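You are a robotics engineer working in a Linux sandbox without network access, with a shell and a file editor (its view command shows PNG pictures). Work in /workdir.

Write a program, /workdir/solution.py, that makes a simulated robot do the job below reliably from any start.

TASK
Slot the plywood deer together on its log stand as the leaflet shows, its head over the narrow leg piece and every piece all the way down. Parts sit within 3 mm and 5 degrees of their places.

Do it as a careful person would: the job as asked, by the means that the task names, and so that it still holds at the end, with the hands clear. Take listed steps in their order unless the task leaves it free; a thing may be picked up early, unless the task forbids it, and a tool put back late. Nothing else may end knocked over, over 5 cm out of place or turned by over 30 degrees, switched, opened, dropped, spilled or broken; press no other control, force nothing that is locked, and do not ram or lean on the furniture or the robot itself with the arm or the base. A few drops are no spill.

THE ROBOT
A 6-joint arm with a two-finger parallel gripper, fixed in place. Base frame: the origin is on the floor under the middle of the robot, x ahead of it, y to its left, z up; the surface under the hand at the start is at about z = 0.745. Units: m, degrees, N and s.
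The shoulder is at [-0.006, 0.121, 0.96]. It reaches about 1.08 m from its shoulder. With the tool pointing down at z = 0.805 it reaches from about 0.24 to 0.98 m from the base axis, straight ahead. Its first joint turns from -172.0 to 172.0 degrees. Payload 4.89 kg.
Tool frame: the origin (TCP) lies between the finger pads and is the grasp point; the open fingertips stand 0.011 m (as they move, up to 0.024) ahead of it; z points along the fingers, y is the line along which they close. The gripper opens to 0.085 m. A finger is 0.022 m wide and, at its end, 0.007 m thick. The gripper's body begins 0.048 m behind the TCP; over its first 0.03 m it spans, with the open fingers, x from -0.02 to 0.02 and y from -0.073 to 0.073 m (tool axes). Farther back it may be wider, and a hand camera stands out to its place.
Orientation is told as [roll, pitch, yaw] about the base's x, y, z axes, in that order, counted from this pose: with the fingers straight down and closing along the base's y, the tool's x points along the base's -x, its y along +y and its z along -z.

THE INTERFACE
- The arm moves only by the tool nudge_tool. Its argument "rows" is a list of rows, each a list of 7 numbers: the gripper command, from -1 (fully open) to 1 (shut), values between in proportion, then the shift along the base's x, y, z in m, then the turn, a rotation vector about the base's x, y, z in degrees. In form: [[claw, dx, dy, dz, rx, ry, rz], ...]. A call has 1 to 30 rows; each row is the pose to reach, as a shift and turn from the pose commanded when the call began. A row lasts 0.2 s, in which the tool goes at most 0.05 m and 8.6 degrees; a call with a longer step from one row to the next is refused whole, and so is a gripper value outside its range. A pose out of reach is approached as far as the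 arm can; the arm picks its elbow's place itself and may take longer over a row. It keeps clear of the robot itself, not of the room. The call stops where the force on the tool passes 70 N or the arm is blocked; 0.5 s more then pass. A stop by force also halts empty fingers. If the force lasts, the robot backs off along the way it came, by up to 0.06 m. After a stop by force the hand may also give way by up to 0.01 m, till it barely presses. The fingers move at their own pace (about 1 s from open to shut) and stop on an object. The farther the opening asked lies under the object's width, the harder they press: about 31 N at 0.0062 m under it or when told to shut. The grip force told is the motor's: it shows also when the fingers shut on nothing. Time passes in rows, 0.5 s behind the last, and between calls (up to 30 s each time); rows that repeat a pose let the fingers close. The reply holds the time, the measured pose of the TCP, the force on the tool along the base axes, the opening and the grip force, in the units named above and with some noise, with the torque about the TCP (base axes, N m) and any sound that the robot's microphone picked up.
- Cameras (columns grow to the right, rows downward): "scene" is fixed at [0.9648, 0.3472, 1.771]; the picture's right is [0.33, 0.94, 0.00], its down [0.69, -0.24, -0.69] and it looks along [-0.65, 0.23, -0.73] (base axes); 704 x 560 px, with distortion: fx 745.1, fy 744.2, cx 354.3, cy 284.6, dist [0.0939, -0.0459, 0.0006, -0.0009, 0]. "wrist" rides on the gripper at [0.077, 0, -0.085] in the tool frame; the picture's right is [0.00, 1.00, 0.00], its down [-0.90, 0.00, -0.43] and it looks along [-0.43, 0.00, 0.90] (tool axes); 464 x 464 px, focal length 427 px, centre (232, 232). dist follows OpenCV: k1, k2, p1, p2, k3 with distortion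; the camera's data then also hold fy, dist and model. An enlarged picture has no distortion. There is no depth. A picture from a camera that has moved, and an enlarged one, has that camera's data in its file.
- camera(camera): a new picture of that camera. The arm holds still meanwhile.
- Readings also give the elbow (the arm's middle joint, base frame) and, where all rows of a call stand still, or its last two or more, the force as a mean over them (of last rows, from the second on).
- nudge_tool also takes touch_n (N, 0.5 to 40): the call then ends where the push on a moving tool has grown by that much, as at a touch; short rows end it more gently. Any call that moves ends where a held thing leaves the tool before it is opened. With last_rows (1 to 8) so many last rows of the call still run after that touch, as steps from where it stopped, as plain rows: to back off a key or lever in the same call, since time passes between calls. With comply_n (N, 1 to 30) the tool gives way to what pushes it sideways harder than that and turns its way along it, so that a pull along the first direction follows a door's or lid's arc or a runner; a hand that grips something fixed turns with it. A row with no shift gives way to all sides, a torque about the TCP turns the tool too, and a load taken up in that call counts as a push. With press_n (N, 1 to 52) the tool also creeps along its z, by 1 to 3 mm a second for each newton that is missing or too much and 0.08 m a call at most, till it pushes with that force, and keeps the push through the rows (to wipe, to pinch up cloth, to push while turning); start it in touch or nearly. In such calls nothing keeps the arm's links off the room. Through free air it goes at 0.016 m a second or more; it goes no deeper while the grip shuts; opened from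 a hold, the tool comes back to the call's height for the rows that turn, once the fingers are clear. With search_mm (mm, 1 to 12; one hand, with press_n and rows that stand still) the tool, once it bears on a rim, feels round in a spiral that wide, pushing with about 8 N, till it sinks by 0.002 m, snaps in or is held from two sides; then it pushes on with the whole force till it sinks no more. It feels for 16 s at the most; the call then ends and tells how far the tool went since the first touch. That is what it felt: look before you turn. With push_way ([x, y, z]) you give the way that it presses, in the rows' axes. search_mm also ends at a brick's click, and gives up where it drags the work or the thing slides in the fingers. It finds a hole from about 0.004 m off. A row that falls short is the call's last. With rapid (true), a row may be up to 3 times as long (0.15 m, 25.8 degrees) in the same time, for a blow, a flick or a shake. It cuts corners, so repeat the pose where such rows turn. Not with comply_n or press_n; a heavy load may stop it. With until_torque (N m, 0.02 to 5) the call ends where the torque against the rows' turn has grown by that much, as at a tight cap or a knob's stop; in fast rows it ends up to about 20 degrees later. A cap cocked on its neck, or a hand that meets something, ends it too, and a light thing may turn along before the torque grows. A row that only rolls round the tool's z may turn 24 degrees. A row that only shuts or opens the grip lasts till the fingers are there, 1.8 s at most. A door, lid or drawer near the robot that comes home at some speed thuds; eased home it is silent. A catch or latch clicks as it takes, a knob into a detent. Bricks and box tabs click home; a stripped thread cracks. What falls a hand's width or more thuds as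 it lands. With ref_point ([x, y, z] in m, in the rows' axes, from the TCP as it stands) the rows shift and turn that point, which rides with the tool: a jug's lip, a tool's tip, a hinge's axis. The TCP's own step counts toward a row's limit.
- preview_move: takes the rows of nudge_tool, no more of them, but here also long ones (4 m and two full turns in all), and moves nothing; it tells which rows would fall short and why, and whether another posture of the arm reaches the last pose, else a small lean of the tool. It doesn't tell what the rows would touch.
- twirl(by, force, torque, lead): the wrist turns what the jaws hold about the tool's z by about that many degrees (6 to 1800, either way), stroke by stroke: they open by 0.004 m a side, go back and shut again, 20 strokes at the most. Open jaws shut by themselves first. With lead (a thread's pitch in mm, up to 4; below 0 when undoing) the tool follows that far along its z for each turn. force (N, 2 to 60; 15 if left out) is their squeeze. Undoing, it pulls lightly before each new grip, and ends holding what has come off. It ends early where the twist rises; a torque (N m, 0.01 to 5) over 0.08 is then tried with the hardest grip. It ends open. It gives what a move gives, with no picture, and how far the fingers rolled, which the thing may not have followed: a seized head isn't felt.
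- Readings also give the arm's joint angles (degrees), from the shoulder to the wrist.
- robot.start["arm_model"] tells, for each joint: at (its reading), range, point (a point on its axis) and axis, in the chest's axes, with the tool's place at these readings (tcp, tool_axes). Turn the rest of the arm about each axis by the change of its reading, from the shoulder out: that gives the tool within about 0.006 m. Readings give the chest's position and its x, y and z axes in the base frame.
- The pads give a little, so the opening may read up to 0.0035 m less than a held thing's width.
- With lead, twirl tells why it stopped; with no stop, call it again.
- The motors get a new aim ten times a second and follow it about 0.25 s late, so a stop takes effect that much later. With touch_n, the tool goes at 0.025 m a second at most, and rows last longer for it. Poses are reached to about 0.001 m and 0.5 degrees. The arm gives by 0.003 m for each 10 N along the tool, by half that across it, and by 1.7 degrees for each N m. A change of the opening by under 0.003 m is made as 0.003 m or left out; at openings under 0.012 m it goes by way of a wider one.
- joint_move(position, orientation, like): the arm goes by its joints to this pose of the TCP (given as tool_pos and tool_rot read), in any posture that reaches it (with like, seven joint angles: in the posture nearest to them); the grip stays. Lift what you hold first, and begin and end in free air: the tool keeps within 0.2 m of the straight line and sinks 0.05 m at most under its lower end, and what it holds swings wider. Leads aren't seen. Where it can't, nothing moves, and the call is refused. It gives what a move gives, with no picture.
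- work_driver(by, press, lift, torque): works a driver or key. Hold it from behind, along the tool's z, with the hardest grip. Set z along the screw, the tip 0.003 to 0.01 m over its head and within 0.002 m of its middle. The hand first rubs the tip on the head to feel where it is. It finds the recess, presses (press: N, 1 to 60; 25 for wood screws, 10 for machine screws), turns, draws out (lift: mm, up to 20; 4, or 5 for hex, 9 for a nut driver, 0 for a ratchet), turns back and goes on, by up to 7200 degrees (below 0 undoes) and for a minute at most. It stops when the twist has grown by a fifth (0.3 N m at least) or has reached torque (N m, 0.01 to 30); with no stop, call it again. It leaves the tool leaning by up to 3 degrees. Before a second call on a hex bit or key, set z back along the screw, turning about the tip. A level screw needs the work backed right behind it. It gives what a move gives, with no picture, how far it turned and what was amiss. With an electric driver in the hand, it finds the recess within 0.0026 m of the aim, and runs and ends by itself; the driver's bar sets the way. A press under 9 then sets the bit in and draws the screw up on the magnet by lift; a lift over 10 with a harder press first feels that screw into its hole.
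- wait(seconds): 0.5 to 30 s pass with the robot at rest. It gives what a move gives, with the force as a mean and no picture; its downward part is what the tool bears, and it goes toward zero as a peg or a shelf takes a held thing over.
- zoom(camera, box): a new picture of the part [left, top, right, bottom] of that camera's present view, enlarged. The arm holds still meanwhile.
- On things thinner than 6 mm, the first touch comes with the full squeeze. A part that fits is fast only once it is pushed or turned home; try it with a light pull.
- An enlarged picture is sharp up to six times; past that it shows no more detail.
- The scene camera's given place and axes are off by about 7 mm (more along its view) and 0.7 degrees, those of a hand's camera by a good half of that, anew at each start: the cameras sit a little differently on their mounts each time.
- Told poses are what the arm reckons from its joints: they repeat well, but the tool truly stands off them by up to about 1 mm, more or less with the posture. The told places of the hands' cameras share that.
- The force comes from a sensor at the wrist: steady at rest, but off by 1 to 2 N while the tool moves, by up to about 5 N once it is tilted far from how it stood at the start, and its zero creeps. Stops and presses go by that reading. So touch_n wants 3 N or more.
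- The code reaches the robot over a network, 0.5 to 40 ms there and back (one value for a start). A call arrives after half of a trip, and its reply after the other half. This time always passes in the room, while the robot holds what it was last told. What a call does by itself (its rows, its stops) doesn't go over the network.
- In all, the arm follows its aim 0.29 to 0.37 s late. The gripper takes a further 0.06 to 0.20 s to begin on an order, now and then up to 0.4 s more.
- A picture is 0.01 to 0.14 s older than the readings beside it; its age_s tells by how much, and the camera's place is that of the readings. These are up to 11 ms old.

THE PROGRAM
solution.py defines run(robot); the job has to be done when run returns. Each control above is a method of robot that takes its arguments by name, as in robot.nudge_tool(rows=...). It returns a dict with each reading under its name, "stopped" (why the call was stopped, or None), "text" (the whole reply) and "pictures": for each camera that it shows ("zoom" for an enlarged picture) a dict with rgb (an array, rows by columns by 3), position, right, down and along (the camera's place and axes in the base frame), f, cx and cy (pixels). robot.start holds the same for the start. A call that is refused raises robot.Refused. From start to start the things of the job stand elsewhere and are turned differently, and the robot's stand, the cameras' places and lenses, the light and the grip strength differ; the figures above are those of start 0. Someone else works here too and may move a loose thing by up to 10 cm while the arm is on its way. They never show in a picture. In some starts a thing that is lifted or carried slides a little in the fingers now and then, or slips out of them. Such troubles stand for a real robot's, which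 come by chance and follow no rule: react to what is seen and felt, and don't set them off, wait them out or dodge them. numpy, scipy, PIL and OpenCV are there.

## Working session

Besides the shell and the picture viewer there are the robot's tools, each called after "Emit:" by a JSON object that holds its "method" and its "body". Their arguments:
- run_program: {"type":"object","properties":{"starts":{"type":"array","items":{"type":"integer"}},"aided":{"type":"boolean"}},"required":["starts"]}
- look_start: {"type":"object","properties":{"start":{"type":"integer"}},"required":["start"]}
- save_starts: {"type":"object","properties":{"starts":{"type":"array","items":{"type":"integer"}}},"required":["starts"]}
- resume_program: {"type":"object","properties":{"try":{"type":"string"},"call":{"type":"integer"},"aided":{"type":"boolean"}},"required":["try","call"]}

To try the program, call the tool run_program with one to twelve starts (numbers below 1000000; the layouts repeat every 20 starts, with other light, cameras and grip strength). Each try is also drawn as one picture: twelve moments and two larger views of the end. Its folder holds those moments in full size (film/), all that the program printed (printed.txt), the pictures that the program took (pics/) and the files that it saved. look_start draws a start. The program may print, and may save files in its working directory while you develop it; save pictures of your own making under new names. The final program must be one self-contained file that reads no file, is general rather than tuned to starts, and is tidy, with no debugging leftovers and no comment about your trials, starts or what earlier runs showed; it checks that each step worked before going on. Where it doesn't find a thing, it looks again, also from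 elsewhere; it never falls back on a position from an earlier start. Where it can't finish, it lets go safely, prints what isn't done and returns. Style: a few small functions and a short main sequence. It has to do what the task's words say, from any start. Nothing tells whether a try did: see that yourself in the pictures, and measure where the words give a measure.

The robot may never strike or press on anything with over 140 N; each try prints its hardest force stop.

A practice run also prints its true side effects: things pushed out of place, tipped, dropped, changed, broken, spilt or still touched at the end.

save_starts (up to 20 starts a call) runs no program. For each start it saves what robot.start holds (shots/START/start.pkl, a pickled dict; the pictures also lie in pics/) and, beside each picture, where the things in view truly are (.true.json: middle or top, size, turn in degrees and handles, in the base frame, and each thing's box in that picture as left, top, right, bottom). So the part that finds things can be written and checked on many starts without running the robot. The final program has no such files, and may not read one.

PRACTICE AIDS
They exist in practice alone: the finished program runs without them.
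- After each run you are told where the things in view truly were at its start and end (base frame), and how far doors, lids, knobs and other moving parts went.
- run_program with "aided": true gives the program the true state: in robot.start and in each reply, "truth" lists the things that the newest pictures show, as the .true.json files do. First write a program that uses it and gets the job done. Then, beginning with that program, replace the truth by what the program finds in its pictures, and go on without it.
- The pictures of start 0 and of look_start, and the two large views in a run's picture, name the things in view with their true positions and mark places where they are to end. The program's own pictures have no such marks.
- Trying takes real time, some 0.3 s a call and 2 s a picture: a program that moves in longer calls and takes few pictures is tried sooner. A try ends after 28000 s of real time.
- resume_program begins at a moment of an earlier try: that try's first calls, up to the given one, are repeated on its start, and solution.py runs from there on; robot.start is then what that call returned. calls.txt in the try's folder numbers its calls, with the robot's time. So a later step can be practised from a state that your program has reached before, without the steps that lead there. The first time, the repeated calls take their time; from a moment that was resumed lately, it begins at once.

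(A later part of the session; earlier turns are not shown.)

```bash
cd /workdir; ls; ls dev dev/src; wc -l dev/src/*; cat dev/build.sh; cat dev/src/a_model.py
```

```text
__pycache__
dev
pics
runs
shots
solution.py
start0
dev:
aided1.py
base.py
build.sh
calls.py
drops.py
harness.py
lib.py
rect.py
shapes.py
shapes0.py
shapes1.pkl
short.py
src
stats.py
t1.py
t2.py
t3.py
t4.py
t5.py
t6.py
t7.py
t8.py
vis.py

dev/src:
a_model.py
b_vision.py
c_arm.py
d_job.py
  254 dev/src/a_model.py
  187 dev/src/b_vision.py
   92 dev/src/c_arm.py
  476 dev/src/d_job.py
 1009 total
#!/bin/bash
cd /workdir/dev; cat src/*.py > ../solution.py
for f in "$@"; do cat $f.py >> ../solution.py; done
python -m py_compile ../solution.py && wc -l ../solution.py
"""Slots the plywood deer together on its log stand.

Things are found by laying models of their edges on the camera pictures. Each piece is picked up,
measured in the hand over its slot, lowered by touch, let go and measured again.
Lengths are in mm, angles in degrees, poses are 4x4 frames, and a solid is a (plate, frame) pair.
"""
from contextlib import suppress
from functools import lru_cache
from itertools import product

import cv2
import numpy as np
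from numpy.linalg import inv, norm
from scipy.ndimage import map_coordinates
from scipy.spatial import KDTree
from scipy.spatial.transform import Rotation

X, Y, Z = np.eye(3)


class Trouble(Exception):
    """A step did not work."""


class Lost(Exception):
    """A thing is nowhere to be found."""


# ---------------------------------------------------------------- geometry

def pose(at=(0, 0, 0), turn=(0, 0, 0)):
    frame = np.eye(4)
    frame[:3, :3] = Rotation.from_rotvec(turn, degrees=True).as_matrix()
    frame[:3, 3] = at
    return frame


def turn_of(frame):
    return Rotation.from_matrix(frame[:3, :3]).as_rotvec(degrees=True)


def apply(frame, points):
    return points @ frame[:3, :3].T + frame[:3, 3]


def unit(v):
    return v / np.maximum(norm(v, axis=-1, keepdims=True), 1e-9)


def raised(frame, height):
    return pose(height * Z) @ frame


def carried(frame, solids):
    return [(plate, frame @ own) for plate, own in solids]


def close(a, b, distance, angle):
    return norm(a[:3, 3] - b[:3, 3]) < distance and norm(turn_of(a @ inv(b))) < angle


def grid(*axes):
    return np.stack(np.meshgrid(*axes, indexing="ij"), -1).reshape(-1, len(axes)).astype(float)


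def spread(reach, step):
    return np.arange(-(reach // step), reach // step + 1) * step


def mirrored(half):
    return half + [(-x, z) for x, z in reversed(half) if x]


def rectangle(x0, x1, z0, z1):
    return [(x0, z0), (x1, z0), (x1, z1), (x0, z1)]


def along(outline, step):
    """Points along a closed outline in the x-z plane, and the outline's direction at each."""
    points, ways = [], []
    corners = np.insert(np.array(outline, float), 1, 0, axis=1)
    for a, b in zip(corners, np.roll(corners, -1, 0)):
        count = int(norm(b - a) / step + 0.5)
        points += [a + (b - a) * (k + 0.5) / count for k in range(count)]
        ways += [unit(b - a)] * count
    return np.array(points), np.array(ways)


class Plate:
    """A flat solid: a counter-clockwise outline in its x-z plane, with a thickness along y."""

    def __init__(self, outline, thick=6.0, step=1.0):
        self.half, self.step = thick / 2, step
        self.corners = np.insert(np.array(outline, float), 1, 0, axis=1)
        self.sides = np.roll(self.corners, -1, 0) - self.corners
        self.rim, self.ways = along(outline, step)
        self.hull = np.concatenate([self.corners + y * Y for y in (-self.half, self.half)])
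        self.low, self.high = self.hull.min(0), self.hull.max(0)
        self.middle = (self.low + self.high) / 2
        across, _, up = [np.arange(a, b, 5 * step) for a, b in zip(self.low + (1.3, 0, 1.9), self.high)]
        face = grid(across, [0], up)
        face, ring = face[self.hides(face, 1e6 * Y)], np.concatenate([self.rim[::3], self.corners])
        layers = np.linspace(-self.half, self.half, int(thick / 7) + 2)
        self.cloud = np.concatenate([face + self.half * Y, face - self.half * Y, *(ring + y * Y for y in layers)])
        self.marks = self.cloud  # points on all that may look dark

    def edges(self, eye):
        """Points on the edges turned to the eye, their directions, and which way is lighter (0: unknown)."""
        out = np.cross(Y, self.ways)
        side_seen = np.sum(out * (eye - self.rim), 1) > 0
        found = []
        for s in (-1, 1):
            face_seen = s * eye[1] > self.half + 0.05 * norm(eye)
            lighter = (-out if face_seen else s * Y) * side_seen[:, None]
            keep = side_seen | face_seen
            points = self.rim + 0.02 * out + s * self.half * Y
            found.append((points[keep], self.ways[keep], lighter[keep]))
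        out = unit(np.cross(Y, self.sides))
        side_seen = np.sum(out * (eye - self.corners), 1) > 0
        keep = side_seen != np.roll(side_seen, 1)
        bulge = unit(out + np.roll(out, 1, 0))[keep]
        for y in np.linspace(-0.7, 0.7, 6) * self.half:
            found.append((self.corners[keep] + 0.02 * bulge + y * Y, np.tile(Y, (len(bulge), 1)), bulge))
        return [np.concatenate(column) for column in zip(*found)]

    def hides(self, points, eye):
        """Whether the plate lies between each point and the eye."""
        def cross(a, b):
            return a[..., 0] * b[..., 2] - a[..., 2] * b[..., 0]
        ray = eye - points + 1e-7
        slab = (np.array([[-1], [1]]) * (self.half - 0.005) - points[:, 1]) / ray[:, 1]
        enter, leave = np.clip(np.sort(slab, 0), 0, 1)[:, :, None]
        gap, slant = self.corners - points[:, None], cross(ray[:, None], self.sides) + 1e-12
        t, s = cross(gap, self.sides) / slant, cross(gap, ray[:, None]) / slant
        ahead = (s >= 0) & (s < 1) & (t > enter)
        return (leave > enter)[:, 0] & ((ahead.sum(1) % 2 == 1) | (ahead & (t < leave)).any(1))


def box(x0, x1, y0, y1, z0, z1):
    return Plate(rectangle(x0, x1, z0, z1), abs(y1 - y0)), pose((y0 + y1) / 2 * Y)


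def cloud_of(solids):
    return np.concatenate([apply(frame, plate.cloud) for plate, frame in solids])


def lowest(solids):
    return min(apply(frame, plate.hull)[:, 2].min() for plate, frame in solids)


def clashes(solids, points, margin):
    """Whether any of the points lies in the box round one of the solids."""
    for plate, frame in solids:
        local = apply(inv(frame), points)
        if np.all((local > plate.low - margin) & (local < plate.high + margin), 1).any():
            return True
    return False


# ---------------------------------------------------------------- the hand and the kit

DOWN, ABOUT, FLAT = pose(turn=180 * Y), pose(turn=180 * Z), pose(turn=90 * X)
PAD, FULL_OPENING = 11, 85


def fingertip(gap):
    """How far the fingertips stand ahead of the tool's origin at this opening."""
    return 24.2 - (gap / 2 - 4) ** 2 / 112


@lru_cache(None)
def hand(gap):
    """The hand as boxes in the tool frame; the first six are the fingers."""
    tip, g, solids = fingertip(gap), gap / 2, []
    for s in (-1, 1):
        solids += [box(-PAD, PAD, s * g, s * (g + 7), tip - 38, tip),
                   box(-7, 7, s * (g + 7), s * (g + 13), tip - 42, tip - 5),
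                   box(-14, 14, s * g, s * (g + 32), tip - 58, tip - 40)]
    return solids + [box(-19, 19, -73, 73, -92, tip - 55), box(-38, 38, -40, 40, -150, -92),
                     box(60, 95, -15, 15, -115, -80), box(35, 70, -15, 15, -125, -100),
                     box(-56, 0, -20, 20, -115, -72), box(-50, 45, -45, 45, -300, -150)]


def face_grips(x, z):
    """Grips on the two faces, from above, as (tool in the piece's frame, width held)."""
    leans = (0, -12, 12, -24, 24, -45, 45, -70, 70, -100, 100, -130, 130, -160, 160)
    return [(pose((x, 0, z), lean * Y) @ DOWN @ pose(-fingertip(6) * Z), 6) for lean in leans]


def edge_grips(x, z, slant, width):
    """Grips across the edges, for a piece that lies on a face; the pads reach nearly to its underside."""
    grips = []
    for lean, side in product((45, 35, 55, 0), (1, -1)):
        tool = pose(turn=slant * Y) @ pose(turn=side * (lean - 90) * X) @ DOWN @ pose(turn=90 * Z)
        corner = np.array([x, -2.2 * side, z])
        uphill = np.sign(round(side * tool[1, 0], 3)) * tool[:3, 0]
        tool[:3, 3] = corner + PAD * uphill - fingertip(width) * tool[:3, 2]
        grips.append((tool, width))
    return grips


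class Piece(Plate):
    """A piece, with its seat in the stand's frame, how far its slots overlap there, and its holder's length."""

    def __init__(self, name, outline, seat, lap, holder, grip, pinches):
        super().__init__(outline)
        self.name, self.lap, self.size = name, lap, norm(self.high - self.low)
        self.crosswise = self.middle[0] == 0
        self.seats = [pose(seat, yaw * Z) for yaw in ((90, -90) if self.crosswise else (0,))]
        self.holder = Plate(rectangle(-holder / 2, holder / 2, 0, 10), 23)
        grips = face_grips(*grip) + [g for pinch in pinches for g in edge_grips(*pinch)]
        self.grips = [(tool @ flip, width) for tool, width in grips for flip in (np.eye(4), ABOUT)]


class Log(Plate):
    """The stand. Its bark is ragged, so it is known by its slots: the short one is on the +x side."""

    def __init__(self):
        super().__init__([(72 * np.cos(a), 72 * np.sin(a)) for a in np.arange(24) * np.pi / 12], 24.8)
        slots = [along(rectangle(x - 3.2, x + 3.2, -z, z), 1.0) for x, z in ((34, 22.3), (-34, 27.3))]
        self.rim, self.ways = [np.concatenate(column) for column in zip(*slots)]
        self.marks = np.concatenate([self.cloud[norm(self.cloud[:, ::2], axis=1) > 69], self.rim + self.half * Y])

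    def edges(self, eye):
        return self.rim + self.half * Y, self.ways, np.cross(Y, self.ways)


LOG = (Log(), raised(FLAT, 12.4))
NARROW = Piece("narrow leg piece", mirrored([
    (0, 40), (7, 36), (11, 22), (11, 0), (22, 0), (22, 66), (16, 78), (5.2, 78), (3.2, 75), (3.2, 62)]),
    seat=(34, 0, 12), lap=14, holder=52, grip=(0, 35), pinches=[(0, 45, 0, 44), (0, 60, 0, 44), (0, 32, 0, 44)])
WIDE = Piece("wide leg piece", mirrored([
    (0, 40), (9, 36), (16, 22), (16, 0), (27, 0), (27, 30), (29, 56), (26, 69), (17, 78), (5.2, 78), (3.2, 75),
    (3.2, 62)]),
    seat=(-34, 0, 12), lap=14, holder=62, grip=(0, 35), pinches=[(0, 55, 0, 58), (0, 24, 0, 54)])
BODY = Piece("body", [
    (-54, 0), (-39.2, 0), (-37.2, 3), (-37.2, 16), (-30.8, 16), (-30.8, 3), (-28.8, 0), (28.8, 0), (30.8, 3),
    (30.8, 16), (37.2, 16), (37.2, 3), (39.2, 0), (44, 0), (55, 7), (62, 22), (68, 48), (90, 51), (94, 55.5),
    (92, 60), (72, 73), (66, 75), (61.7, 75), (60.2, 72.7), (60.2, 63), (53.8, 63), (53.8, 72.7), (52.3, 75),
    (48, 75), (44, 68), (42, 44), (36, 34), (26, 32), (-47.3, 32), (-48.8, 29.7), (-48.8, 22), (-55.2, 22),
    (-55.2, 29.7), (-56.7, 32), (-60, 32), (-65, 24), (-64, 10)],
    seat=(0, 0, 58), lap=32, holder=79, grip=(12, 14),
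    pinches=[(68.6, 57.6, 4.8, 51), (12, 16, 90, 32), (-15, 16, 90, 32)])
ANTLERS = Piece("antlers", mirrored([
    (3.2, 10), (3.2, 2.3), (4.7, 0), (12, 0), (14, 12), (26, 13), (34, 22), (23, 23), (14, 20), (17, 31), (27, 35),
    (36, 44), (33, 48), (24, 41), (28, 58), (23, 60), (17, 43), (13, 53), (8, 51), (11, 37), (6, 25), (0, 24)]),
    seat=(57, 0, 111), lap=22, holder=41, grip=(0, 24.5), pinches=[(0, 44, 0, 72), (0, 22, 0, 68)])
TAIL = Piece("tail", mirrored([(3.2, 9), (3.2, 2.3), (4.7, 0), (10, 0), (13, 12), (12, 23), (7, 33), (0, 39)]),
             seat=(-52, 0, 71), lap=19, holder=31, grip=(0, 21.5), pinches=[(0, 17.5, 0, 25.5), (0, 12, 0, 26)])
PIECES = [NARROW, WIDE, BODY, ANTLERS, TAIL]
BOARD_SIZE, BOARD_TOP = np.array([740, 310]), 754
LEAFLET = (Plate(rectangle(-420, 420, 0, 290), 2, step=4), pose((0, 178, -9), -15 * X))
```

```bash
cd /workdir; cat dev/src/b_vision.py
```

```text
# ---------------------------------------------------------------- seeing

LIGHTNESS = np.float32([1.3, 0.3, 0])  # the burnt edges differ most from the faces in red


class View:
    """A picture, its camera, and the solids of the robot that may stand in the way."""

    def __init__(self, picture, blocks=()):
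        self.rgb = picture["rgb"].astype(np.float32)
        self.size = np.array(self.rgb.shape[1::-1])
        self.f, self.centre = picture["f"], np.array([picture["cx"], picture["cy"]]) - 0.5
        self.camera = pose(1000 * np.array(picture["position"]))
        axes = np.stack([picture["right"], picture["down"], picture["along"]], 1)
        self.camera[:3, :3] = Rotation.from_matrix(axes).as_matrix()
        self.blocks, self.slopes = list(blocks), {}

    def project(self, points, camera=None):
        local = apply(inv(self.camera if camera is None else camera), points)
        return self.centre + self.f * local[..., :2] / np.maximum(local[..., 2:], 1)

    def scale(self, points):
        return self.f / norm(points - self.camera[:3, 3], axis=-1)

    def gradients(self, blur):
        if blur not in self.slopes:
            soft = cv2.GaussianBlur(self.rgb, (0, 0), blur)
            self.slopes[blur] = np.array([cv2.Sobel(soft, -1, *way, scale=blur / 8) for way in ((1, 0), (0, 1))])
        return self.slopes[blur]

    def edges(self, parts, others, every=1):
        """The parts' unhidden edge points, their pixels, the way across the edge and its expected sign."""
        eye, found = self.camera[:3, 3], []
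        for plate, frame in parts:
            points, ways, lighter = [column[::every] for column in plate.edges(apply(inv(frame), eye))]
            found.append((apply(frame, points), ways @ frame[:3, :3].T, lighter @ frame[:3, :3].T))
        points, ways, lighter = [np.concatenate(column) for column in zip(*found)]
        keep = np.abs(np.sum(ways * unit(eye - points), 1)) < 0.985
        for plate, frame in parts + others:
            keep[keep] = ~plate.hides(apply(inv(frame), points[keep]), apply(inv(frame), eye))
        points, pixels = points[keep], self.project(points[keep])
        across = unit(self.project(points + ways[keep]) - pixels)[:, ::-1] * (1, -1)
        return points, pixels, across, np.sign(np.sum((self.project(points + lighter[keep]) - pixels) * across, 1))

    def trace(self, parts, others, reach):
        """Pairs each visible model point with the best picture edge within reach across it."""
        points, pixels, across, sign = self.edges(parts, others + self.blocks)
        inside = np.all((pixels > 4) & (pixels < self.size - 5), 1)
        points, pixels, across, sign = points[inside], pixels[inside], across[inside], sign[inside, None]
        if not len(points):
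            return points, pixels, across, inside[inside]
        span = max(reach * np.median(self.scale(points)), 2.5)
        steps = np.linspace(-span, span, 41)
        lines = (pixels[:, None] + steps[:, None] * across[:, None]).astype(np.float32)
        gx, gy = [cv2.remap(g, lines, None, cv2.INTER_CUBIC) for g in self.gradients(max(1, int(span / 10)))]
        nx, ny = across.T[:, :, None, None]
        slope, skew = gx * nx + gy * ny, norm(gx * ny - gy * nx, axis=2)
        strength = np.where(sign == 0, norm(slope, axis=2), sign * (slope @ LIGHTNESS))
        before, here, after = strength[:, :-2], strength[:, 1:-1], strength[:, 2:]
        peak = (here >= before) & (here > after) & (here > np.maximum(4, 2 * skew[:, 1:-1]))
        merit = peak * np.sqrt(np.abs(here)) * (1 - 0.6 * np.abs(steps[1:-1]) / span)
        shift = steps[1:-1] + span / 40 * (before - after) / np.minimum(before - 2 * here + after, -1e-6)
        shift = shift[np.arange(len(points)), merit.argmax(1)]
        return points, pixels + shift[:, None] * across, across, peak.any(1)

    def unexplained(self, known):
        """1 at each pixel, but 0 on and round the known solids."""
        mask = np.ones(self.rgb.shape[:2], np.float32)
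        for plate, frame in known:
            points = apply(frame, plate.marks)
            pixels, radii = np.clip(self.project(points), -999, 9999), 3.5 * plate.step * self.scale(points)
            for pixel, radius in zip(np.rint(pixels).astype(int).tolist(), np.rint(radii).astype(int).tolist()):
                cv2.circle(mask, pixel, radius, 0, -1)
        return mask

    def strays(self, known, points, radius):
        """How much that is burnt or brown, and none of the known solids, is seen round each point."""
        blue = self.rgb[..., 2]
        dark = (blue < 0.45 * np.percentile(blue, 60)) * self.unexplained(known + self.blocks)
        mass = cv2.GaussianBlur(dark, (0, 0), radius * np.median(self.scale(points)), borderType=cv2.BORDER_CONSTANT)
        return map_coordinates(mass, self.project(points).T[::-1], order=1)

    def evidence(self, reach, known):
        """How strong an edge lies within reach (pixels) of each pixel, for 16 directions; signed, then unsigned."""
        gx, gy = self.gradients(max(1, int(reach / 3))) * self.unexplained(known)[..., None]
        signed, unsigned = [], []
        disc = cv2.getStructuringElement(cv2.MORPH_ELLIPSE, (2 * int(reach) + 1,) * 2)
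        for angle in np.arange(16) * np.pi / 8:
            nx, ny = float(np.cos(angle)), float(np.sin(angle))
            slope, skew = gx * nx + gy * ny, norm(gx * ny - gy * nx, axis=2)
            signed.append(slope @ LIGHTNESS - 2 * skew)
            unsigned.append(norm(slope, axis=2) - 2 * skew)
        maps = np.array([cv2.GaussianBlur(cv2.dilate(np.clip(m / 14, 0, 1), disc), (0, 0), reach / 2) for m in signed + unsigned])
        maps[:, [0, -1]], maps[:, :, [0, -1]] = 0.3, 0.3
        return maps


def fit(parts, frame, slack, views, others=(), reaches=(3, 1.5, 0.8, 0.4), mount_slack=()):
    """Moves a rigid group of solids until its edges lie on the pictures' edges.

    slack is how far it may be off along and about its own axes; with mount_slack the cameras move too.
    Gives the frame and the share of its edges that the pictures bear out; a poor picture weighs most.
    """
    slack, told = np.array([*slack, *mount_slack], float), [view.camera for view in views]
    state = np.zeros(len(slack))

    def cameras(x):
        return [camera @ pose(x[6:9], x[9:]) for camera in told] if mount_slack else told

    def errors(x):
        moved = frame @ pose(x[:3], x[3:6]) @ inv(now)
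        return [(np.sum((view.project(apply(moved, points), camera) - pixels) * across, 1) / view.scale(points))[seen]
                for view, camera, (points, pixels, across, seen) in zip(views, cameras(x), traces)]

    for reach in reaches:
        now = frame @ pose(state[:3], state[3:6])
        traces = [view.trace(carried(now, parts), list(others), reach) for view in views]
        error = np.concatenate(errors(state))
        jacobian = np.stack([np.concatenate(errors(state + d)) - error for d in 1e-3 * np.eye(len(state))], 1) / 1e-3
        for width in (0.6, 0.4, 0.3, 0.2, 0.2):
            weighted = jacobian.T / ((width * reach) ** 2 + error ** 2) / 6
            step = np.linalg.solve(weighted @ jacobian + np.diag(slack ** -2), weighted @ error + state / slack ** 2)
            state, error = state - step, error - jacobian @ step
        for view, camera in zip(views, cameras(state)):
            view.camera = camera
    agreeing = np.array([np.sum(np.abs(error) < 0.8 * reaches[-1]) + 0.1 for error in errors(state)])
    return frame @ pose(state[:3], state[3:6]), 1 / np.mean([max(len(trace[0]), 40) for trace in traces] / agreeing)


def search(parts, frames, shifts, views, step, count=8, others=(), known=()):
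    """The likeliest poses among all the frames moved by all the shifts, which lie a step apart."""
    scores = np.zeros((len(frames), len(shifts)), np.float32)
    every = 1 + sum(len(plate.rim) for plate, _ in parts) // 70
    for view in views:
        maps, back = view.evidence(max(1.5, 0.6 * step * view.scale(frames[0][:3, 3])), list(known)), inv(view.camera)
        offsets = (shifts @ back[:3, :3].T).T.astype(np.float32)[:, None]
        for score, frame in zip(scores, frames):
            points, _, across, sign = view.edges(carried(frame, parts), list(others), every)
            kind = np.round(np.arctan2(across[:, 1], across[:, 0]) * 8 / np.pi) + 8 * (sign < 0)
            kind = (kind % 16 + 16 * (sign == 0)).astype(np.int32)[:, None]
            x, y, z = apply(back, points).T.astype(np.float32)[:, :, None] + offsets
            column, row = [np.clip(float(view.f) * v / z + float(c + 0.5), 0, n - 1).astype(np.int32)
                           for v, c, n in zip((x, y), view.centre, view.size.tolist())]
            score += maps.ravel()[(kind * maps.shape[1] + row) * maps.shape[2] + column].sum(0) / (len(points) + 8)
    best = []
    for index in np.argsort(-scores, axis=None)[:250 * count]:
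        frame = pose(shifts[index % len(shifts)]) @ frames[index // len(shifts)]
        if not any(close(frame, other, 2.1 * step, 4 * step) for other in best):
            best.append(frame)
        if len(best) == count:
            break
    return best


def best_fit(parts, guesses, *how):
    return max((fit(parts, guess, *how) for guess in guesses), key=lambda found: found[1])


def locate(parts, frames, shifts, views, step, slack, others=(), count=8):
    """Searches, then fits the likeliest poses; gives the best frame and its share."""
    reaches = (step, step / 2, step / 4, max(step / 8, 0.4))
    return best_fit(parts, search(parts, frames, shifts, views, step, count, known=others), slack, views, others, reaches)


def find_board(view, middle):
    """The frame of the cool-coloured board on the warm table, y pointing away from the robot, and its warmest spot."""
    soft, cell = cv2.GaussianBlur(view.rgb, (0, 0), 1.5), 5
    warmth = np.clip((soft[..., 0] - soft[..., 2]) / (soft.sum(2) + 30), -0.05, 0.15)
    axis = spread(1300, cell)
    ground, best = grid(axis, axis, [0]), (-np.inf,)
    for yaw in range(0, 180, 3):
        frame = pose((*middle[:2], BOARD_TOP), yaw * Z)
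        pixels = view.project(apply(frame, ground)).reshape(len(axis), -1, 2).astype(np.float32)
        plan = cv2.remap(np.dstack([warmth, np.ones_like(warmth)]), pixels, None, cv2.INTER_LINEAR)
        inner, outer = [cv2.boxFilter(plan, -1, (BOARD_SIZE[::-1] + rim) // cell, normalize=False) for rim in (0, 60)]
        contrast = (outer - inner)[..., 0] / ((outer - inner)[..., 1] + 600) - inner[..., 0] / (inner[..., 1] + 1)
        contrast[inner[..., 1] < 0.7 * BOARD_SIZE.prod() / cell ** 2] = -1
        if contrast.max() > best[0]:
            spot = ground[contrast.argmax()]
            blobs = cv2.blur(plan[..., 0], (22, 22)).ravel() - np.any(np.abs(ground - spot)[:, :2] > BOARD_SIZE / 2 - 65, 1)
            best = contrast.max(), frame @ pose(spot), apply(frame, ground[blobs.argmax()])
    contrast, board, blob = best
    if contrast < 0.03:
        raise Trouble("the kit's board is not in sight")
    return board if board[:3, 1] @ (board[:3, 3] - middle) > 0 else board @ ABOUT, blob
```

```bash
cd /workdir; cat dev/src/c_arm.py
```

```text
# ---------------------------------------------------------------- the arm

class Arm:
    UPPER, FORE, SIDEWAYS, WRIST, HAND = 425, 392, 134, 100, 242

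    def __init__(self, robot):
        self.robot, self.claw, self.holding = robot, -1.0, 0
        self.shoulder = 1000 * np.add(robot.start["chest position"], robot.start["arm_model"]["point"][0])
        self.read(robot.start)
        self.commanded = self.tool

    def read(self, reply):
        self.tool = pose(1000 * np.array(reply["tool_pos"]))
        self.tool[:3, :3] = Rotation.from_euler("xyz", reply["tool_rot"], degrees=True).as_matrix() @ DOWN[:3, :3]
        self.gap = round(1000 * reply["finger_gap"])

    def bearing(self, point):
        return np.degrees(np.arctan2(*(point - self.shoulder)[1::-1]))

    def wrist_joints(self, tool):
        """Where the wrist's joints would stand, or None if the pose is too far, too near or too twisted."""
        centre = apply(tool, -self.HAND * Z) - self.shoulder
        pan = np.arctan2(centre[1], centre[0]) - np.arcsin(min(self.SIDEWAYS / norm(centre[:2]), 1))
        axis = np.array([-np.sin(pan), np.cos(pan), 0])
        out = unit(np.cross(tool[:3, 2], axis))
        joints = np.array([centre - self.WRIST * out, centre - self.WRIST * out - self.SIDEWAYS * axis])
        span = norm(joints[1])
        if not 300 < span < self.UPPER + self.FORE - 5 or tool[:3, 0] @ out > 0.965 or tool[2, 2] > -0.5:
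            return None
        rise = np.arcsin(joints[1, 2] / span) + np.arccos((self.UPPER ** 2 + span ** 2 - self.FORE ** 2) / (2 * self.UPPER * span))
        return joints + self.shoulder if np.degrees(rise) < 100 else None

    def coordinates(self, tool):
        """Radius, bearing, height, lean and spin: straight lines in these keep the joints in range."""
        bearing = self.bearing(tool[:3, 3])
        lean = unit(np.cross(tool[:3, 2], Z)) * np.degrees(np.arccos(min(-tool[2, 2], 1)))
        spin = (turn_of(pose(turn=-lean) @ tool @ DOWN)[2] - bearing + 192) % 360 + bearing - 192
        return np.array([norm((tool[:3, 3] - self.shoulder)[:2]), bearing, tool[2, 3], *lean, spin])

    def path(self, start, goal, step):
        """Poses from start to goal, at most about a step apart, that begin and end gently."""
        a, b = self.coordinates(start), self.coordinates(goal)
        length = norm((b - a)[:3] * (1, np.radians(max(a[0], b[0])), 1))
        angle = norm((b - a)[3:6]) + abs(b[6] - a[6])
        count = int(1.6 * max(length / step, angle / min(step / 2, 7.5))) + 1
        frames = []
        for share in (1 - np.cos(np.pi * np.arange(1, count + 1) / count)) / 2:
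            radius, bearing, height, *lean, spin = a + share * (b - a)
            at = apply(pose((*self.shoulder[:2], height), bearing * Z), radius * X)
            frames.append(pose(at, lean) @ pose(turn=spin * Z) @ DOWN)
        return frames

    def send(self, frames, **options):
        """Runs one call; gives why it was stopped, if it was."""
        rows = [[self.claw, *(f - self.commanded)[:3, 3] / 1000, *turn_of(f @ inv(self.commanded))] for f in frames]
        reply = self.robot.nudge_tool(rows=np.array(rows).tolist(), **options)
        self.read(reply)
        # The tool lands a little off each aim, so the reckoning follows its readings only in part.
        error = inv(frames[-1]) @ self.tool
        self.commanded = frames[-1] @ pose(0.3 * error[:3, 3], 0.3 * turn_of(error))
        if reply["stopped"] or "out of reach" in reply["text"]:
            self.commanded = self.tool
        if self.holding and (self.gap < self.holding - 3.5 or "left the tool" in reply["text"]):
            self.holding = 0
            raise Trouble("it slipped out of the fingers")
        return reply["stopped"]

    def move(self, goal, step=40):
        frames = self.path(self.commanded, goal, step) + [goal]
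        while frames:
            stretch, frames = frames[:21], frames[21:]
            if self.send(stretch) or not close(self.tool, stretch[-1], 6, 3):
                raise Trouble("the arm did not arrive")

    def unfold(self):
        """Takes the hand out to where it can turn without meeting the robot."""
        outward = (self.tool[:3, 3] - self.shoulder) * (1, 1, 0)
        self.move(pose(unit(outward) * max(0, 500 - norm(outward))) @ self.tool)

    def feel(self, goal):
        """Goes slowly to the goal, past chamfers that give way, until something bears the tool."""
        for _ in range(8):
            before, frames = self.tool, self.path(self.commanded, goal, 4)[:29]
            self.send(frames + frames[-1:], touch_n=6)
            if close(self.tool, goal, 2, 2) or close(self.tool, before, 0.5, 2):
                return

    def jaws(self, opening):
        self.claw, self.holding = 1 - 2 * min(opening / FULL_OPENING, 1), 0
        self.send([self.commanded] * 6)
```

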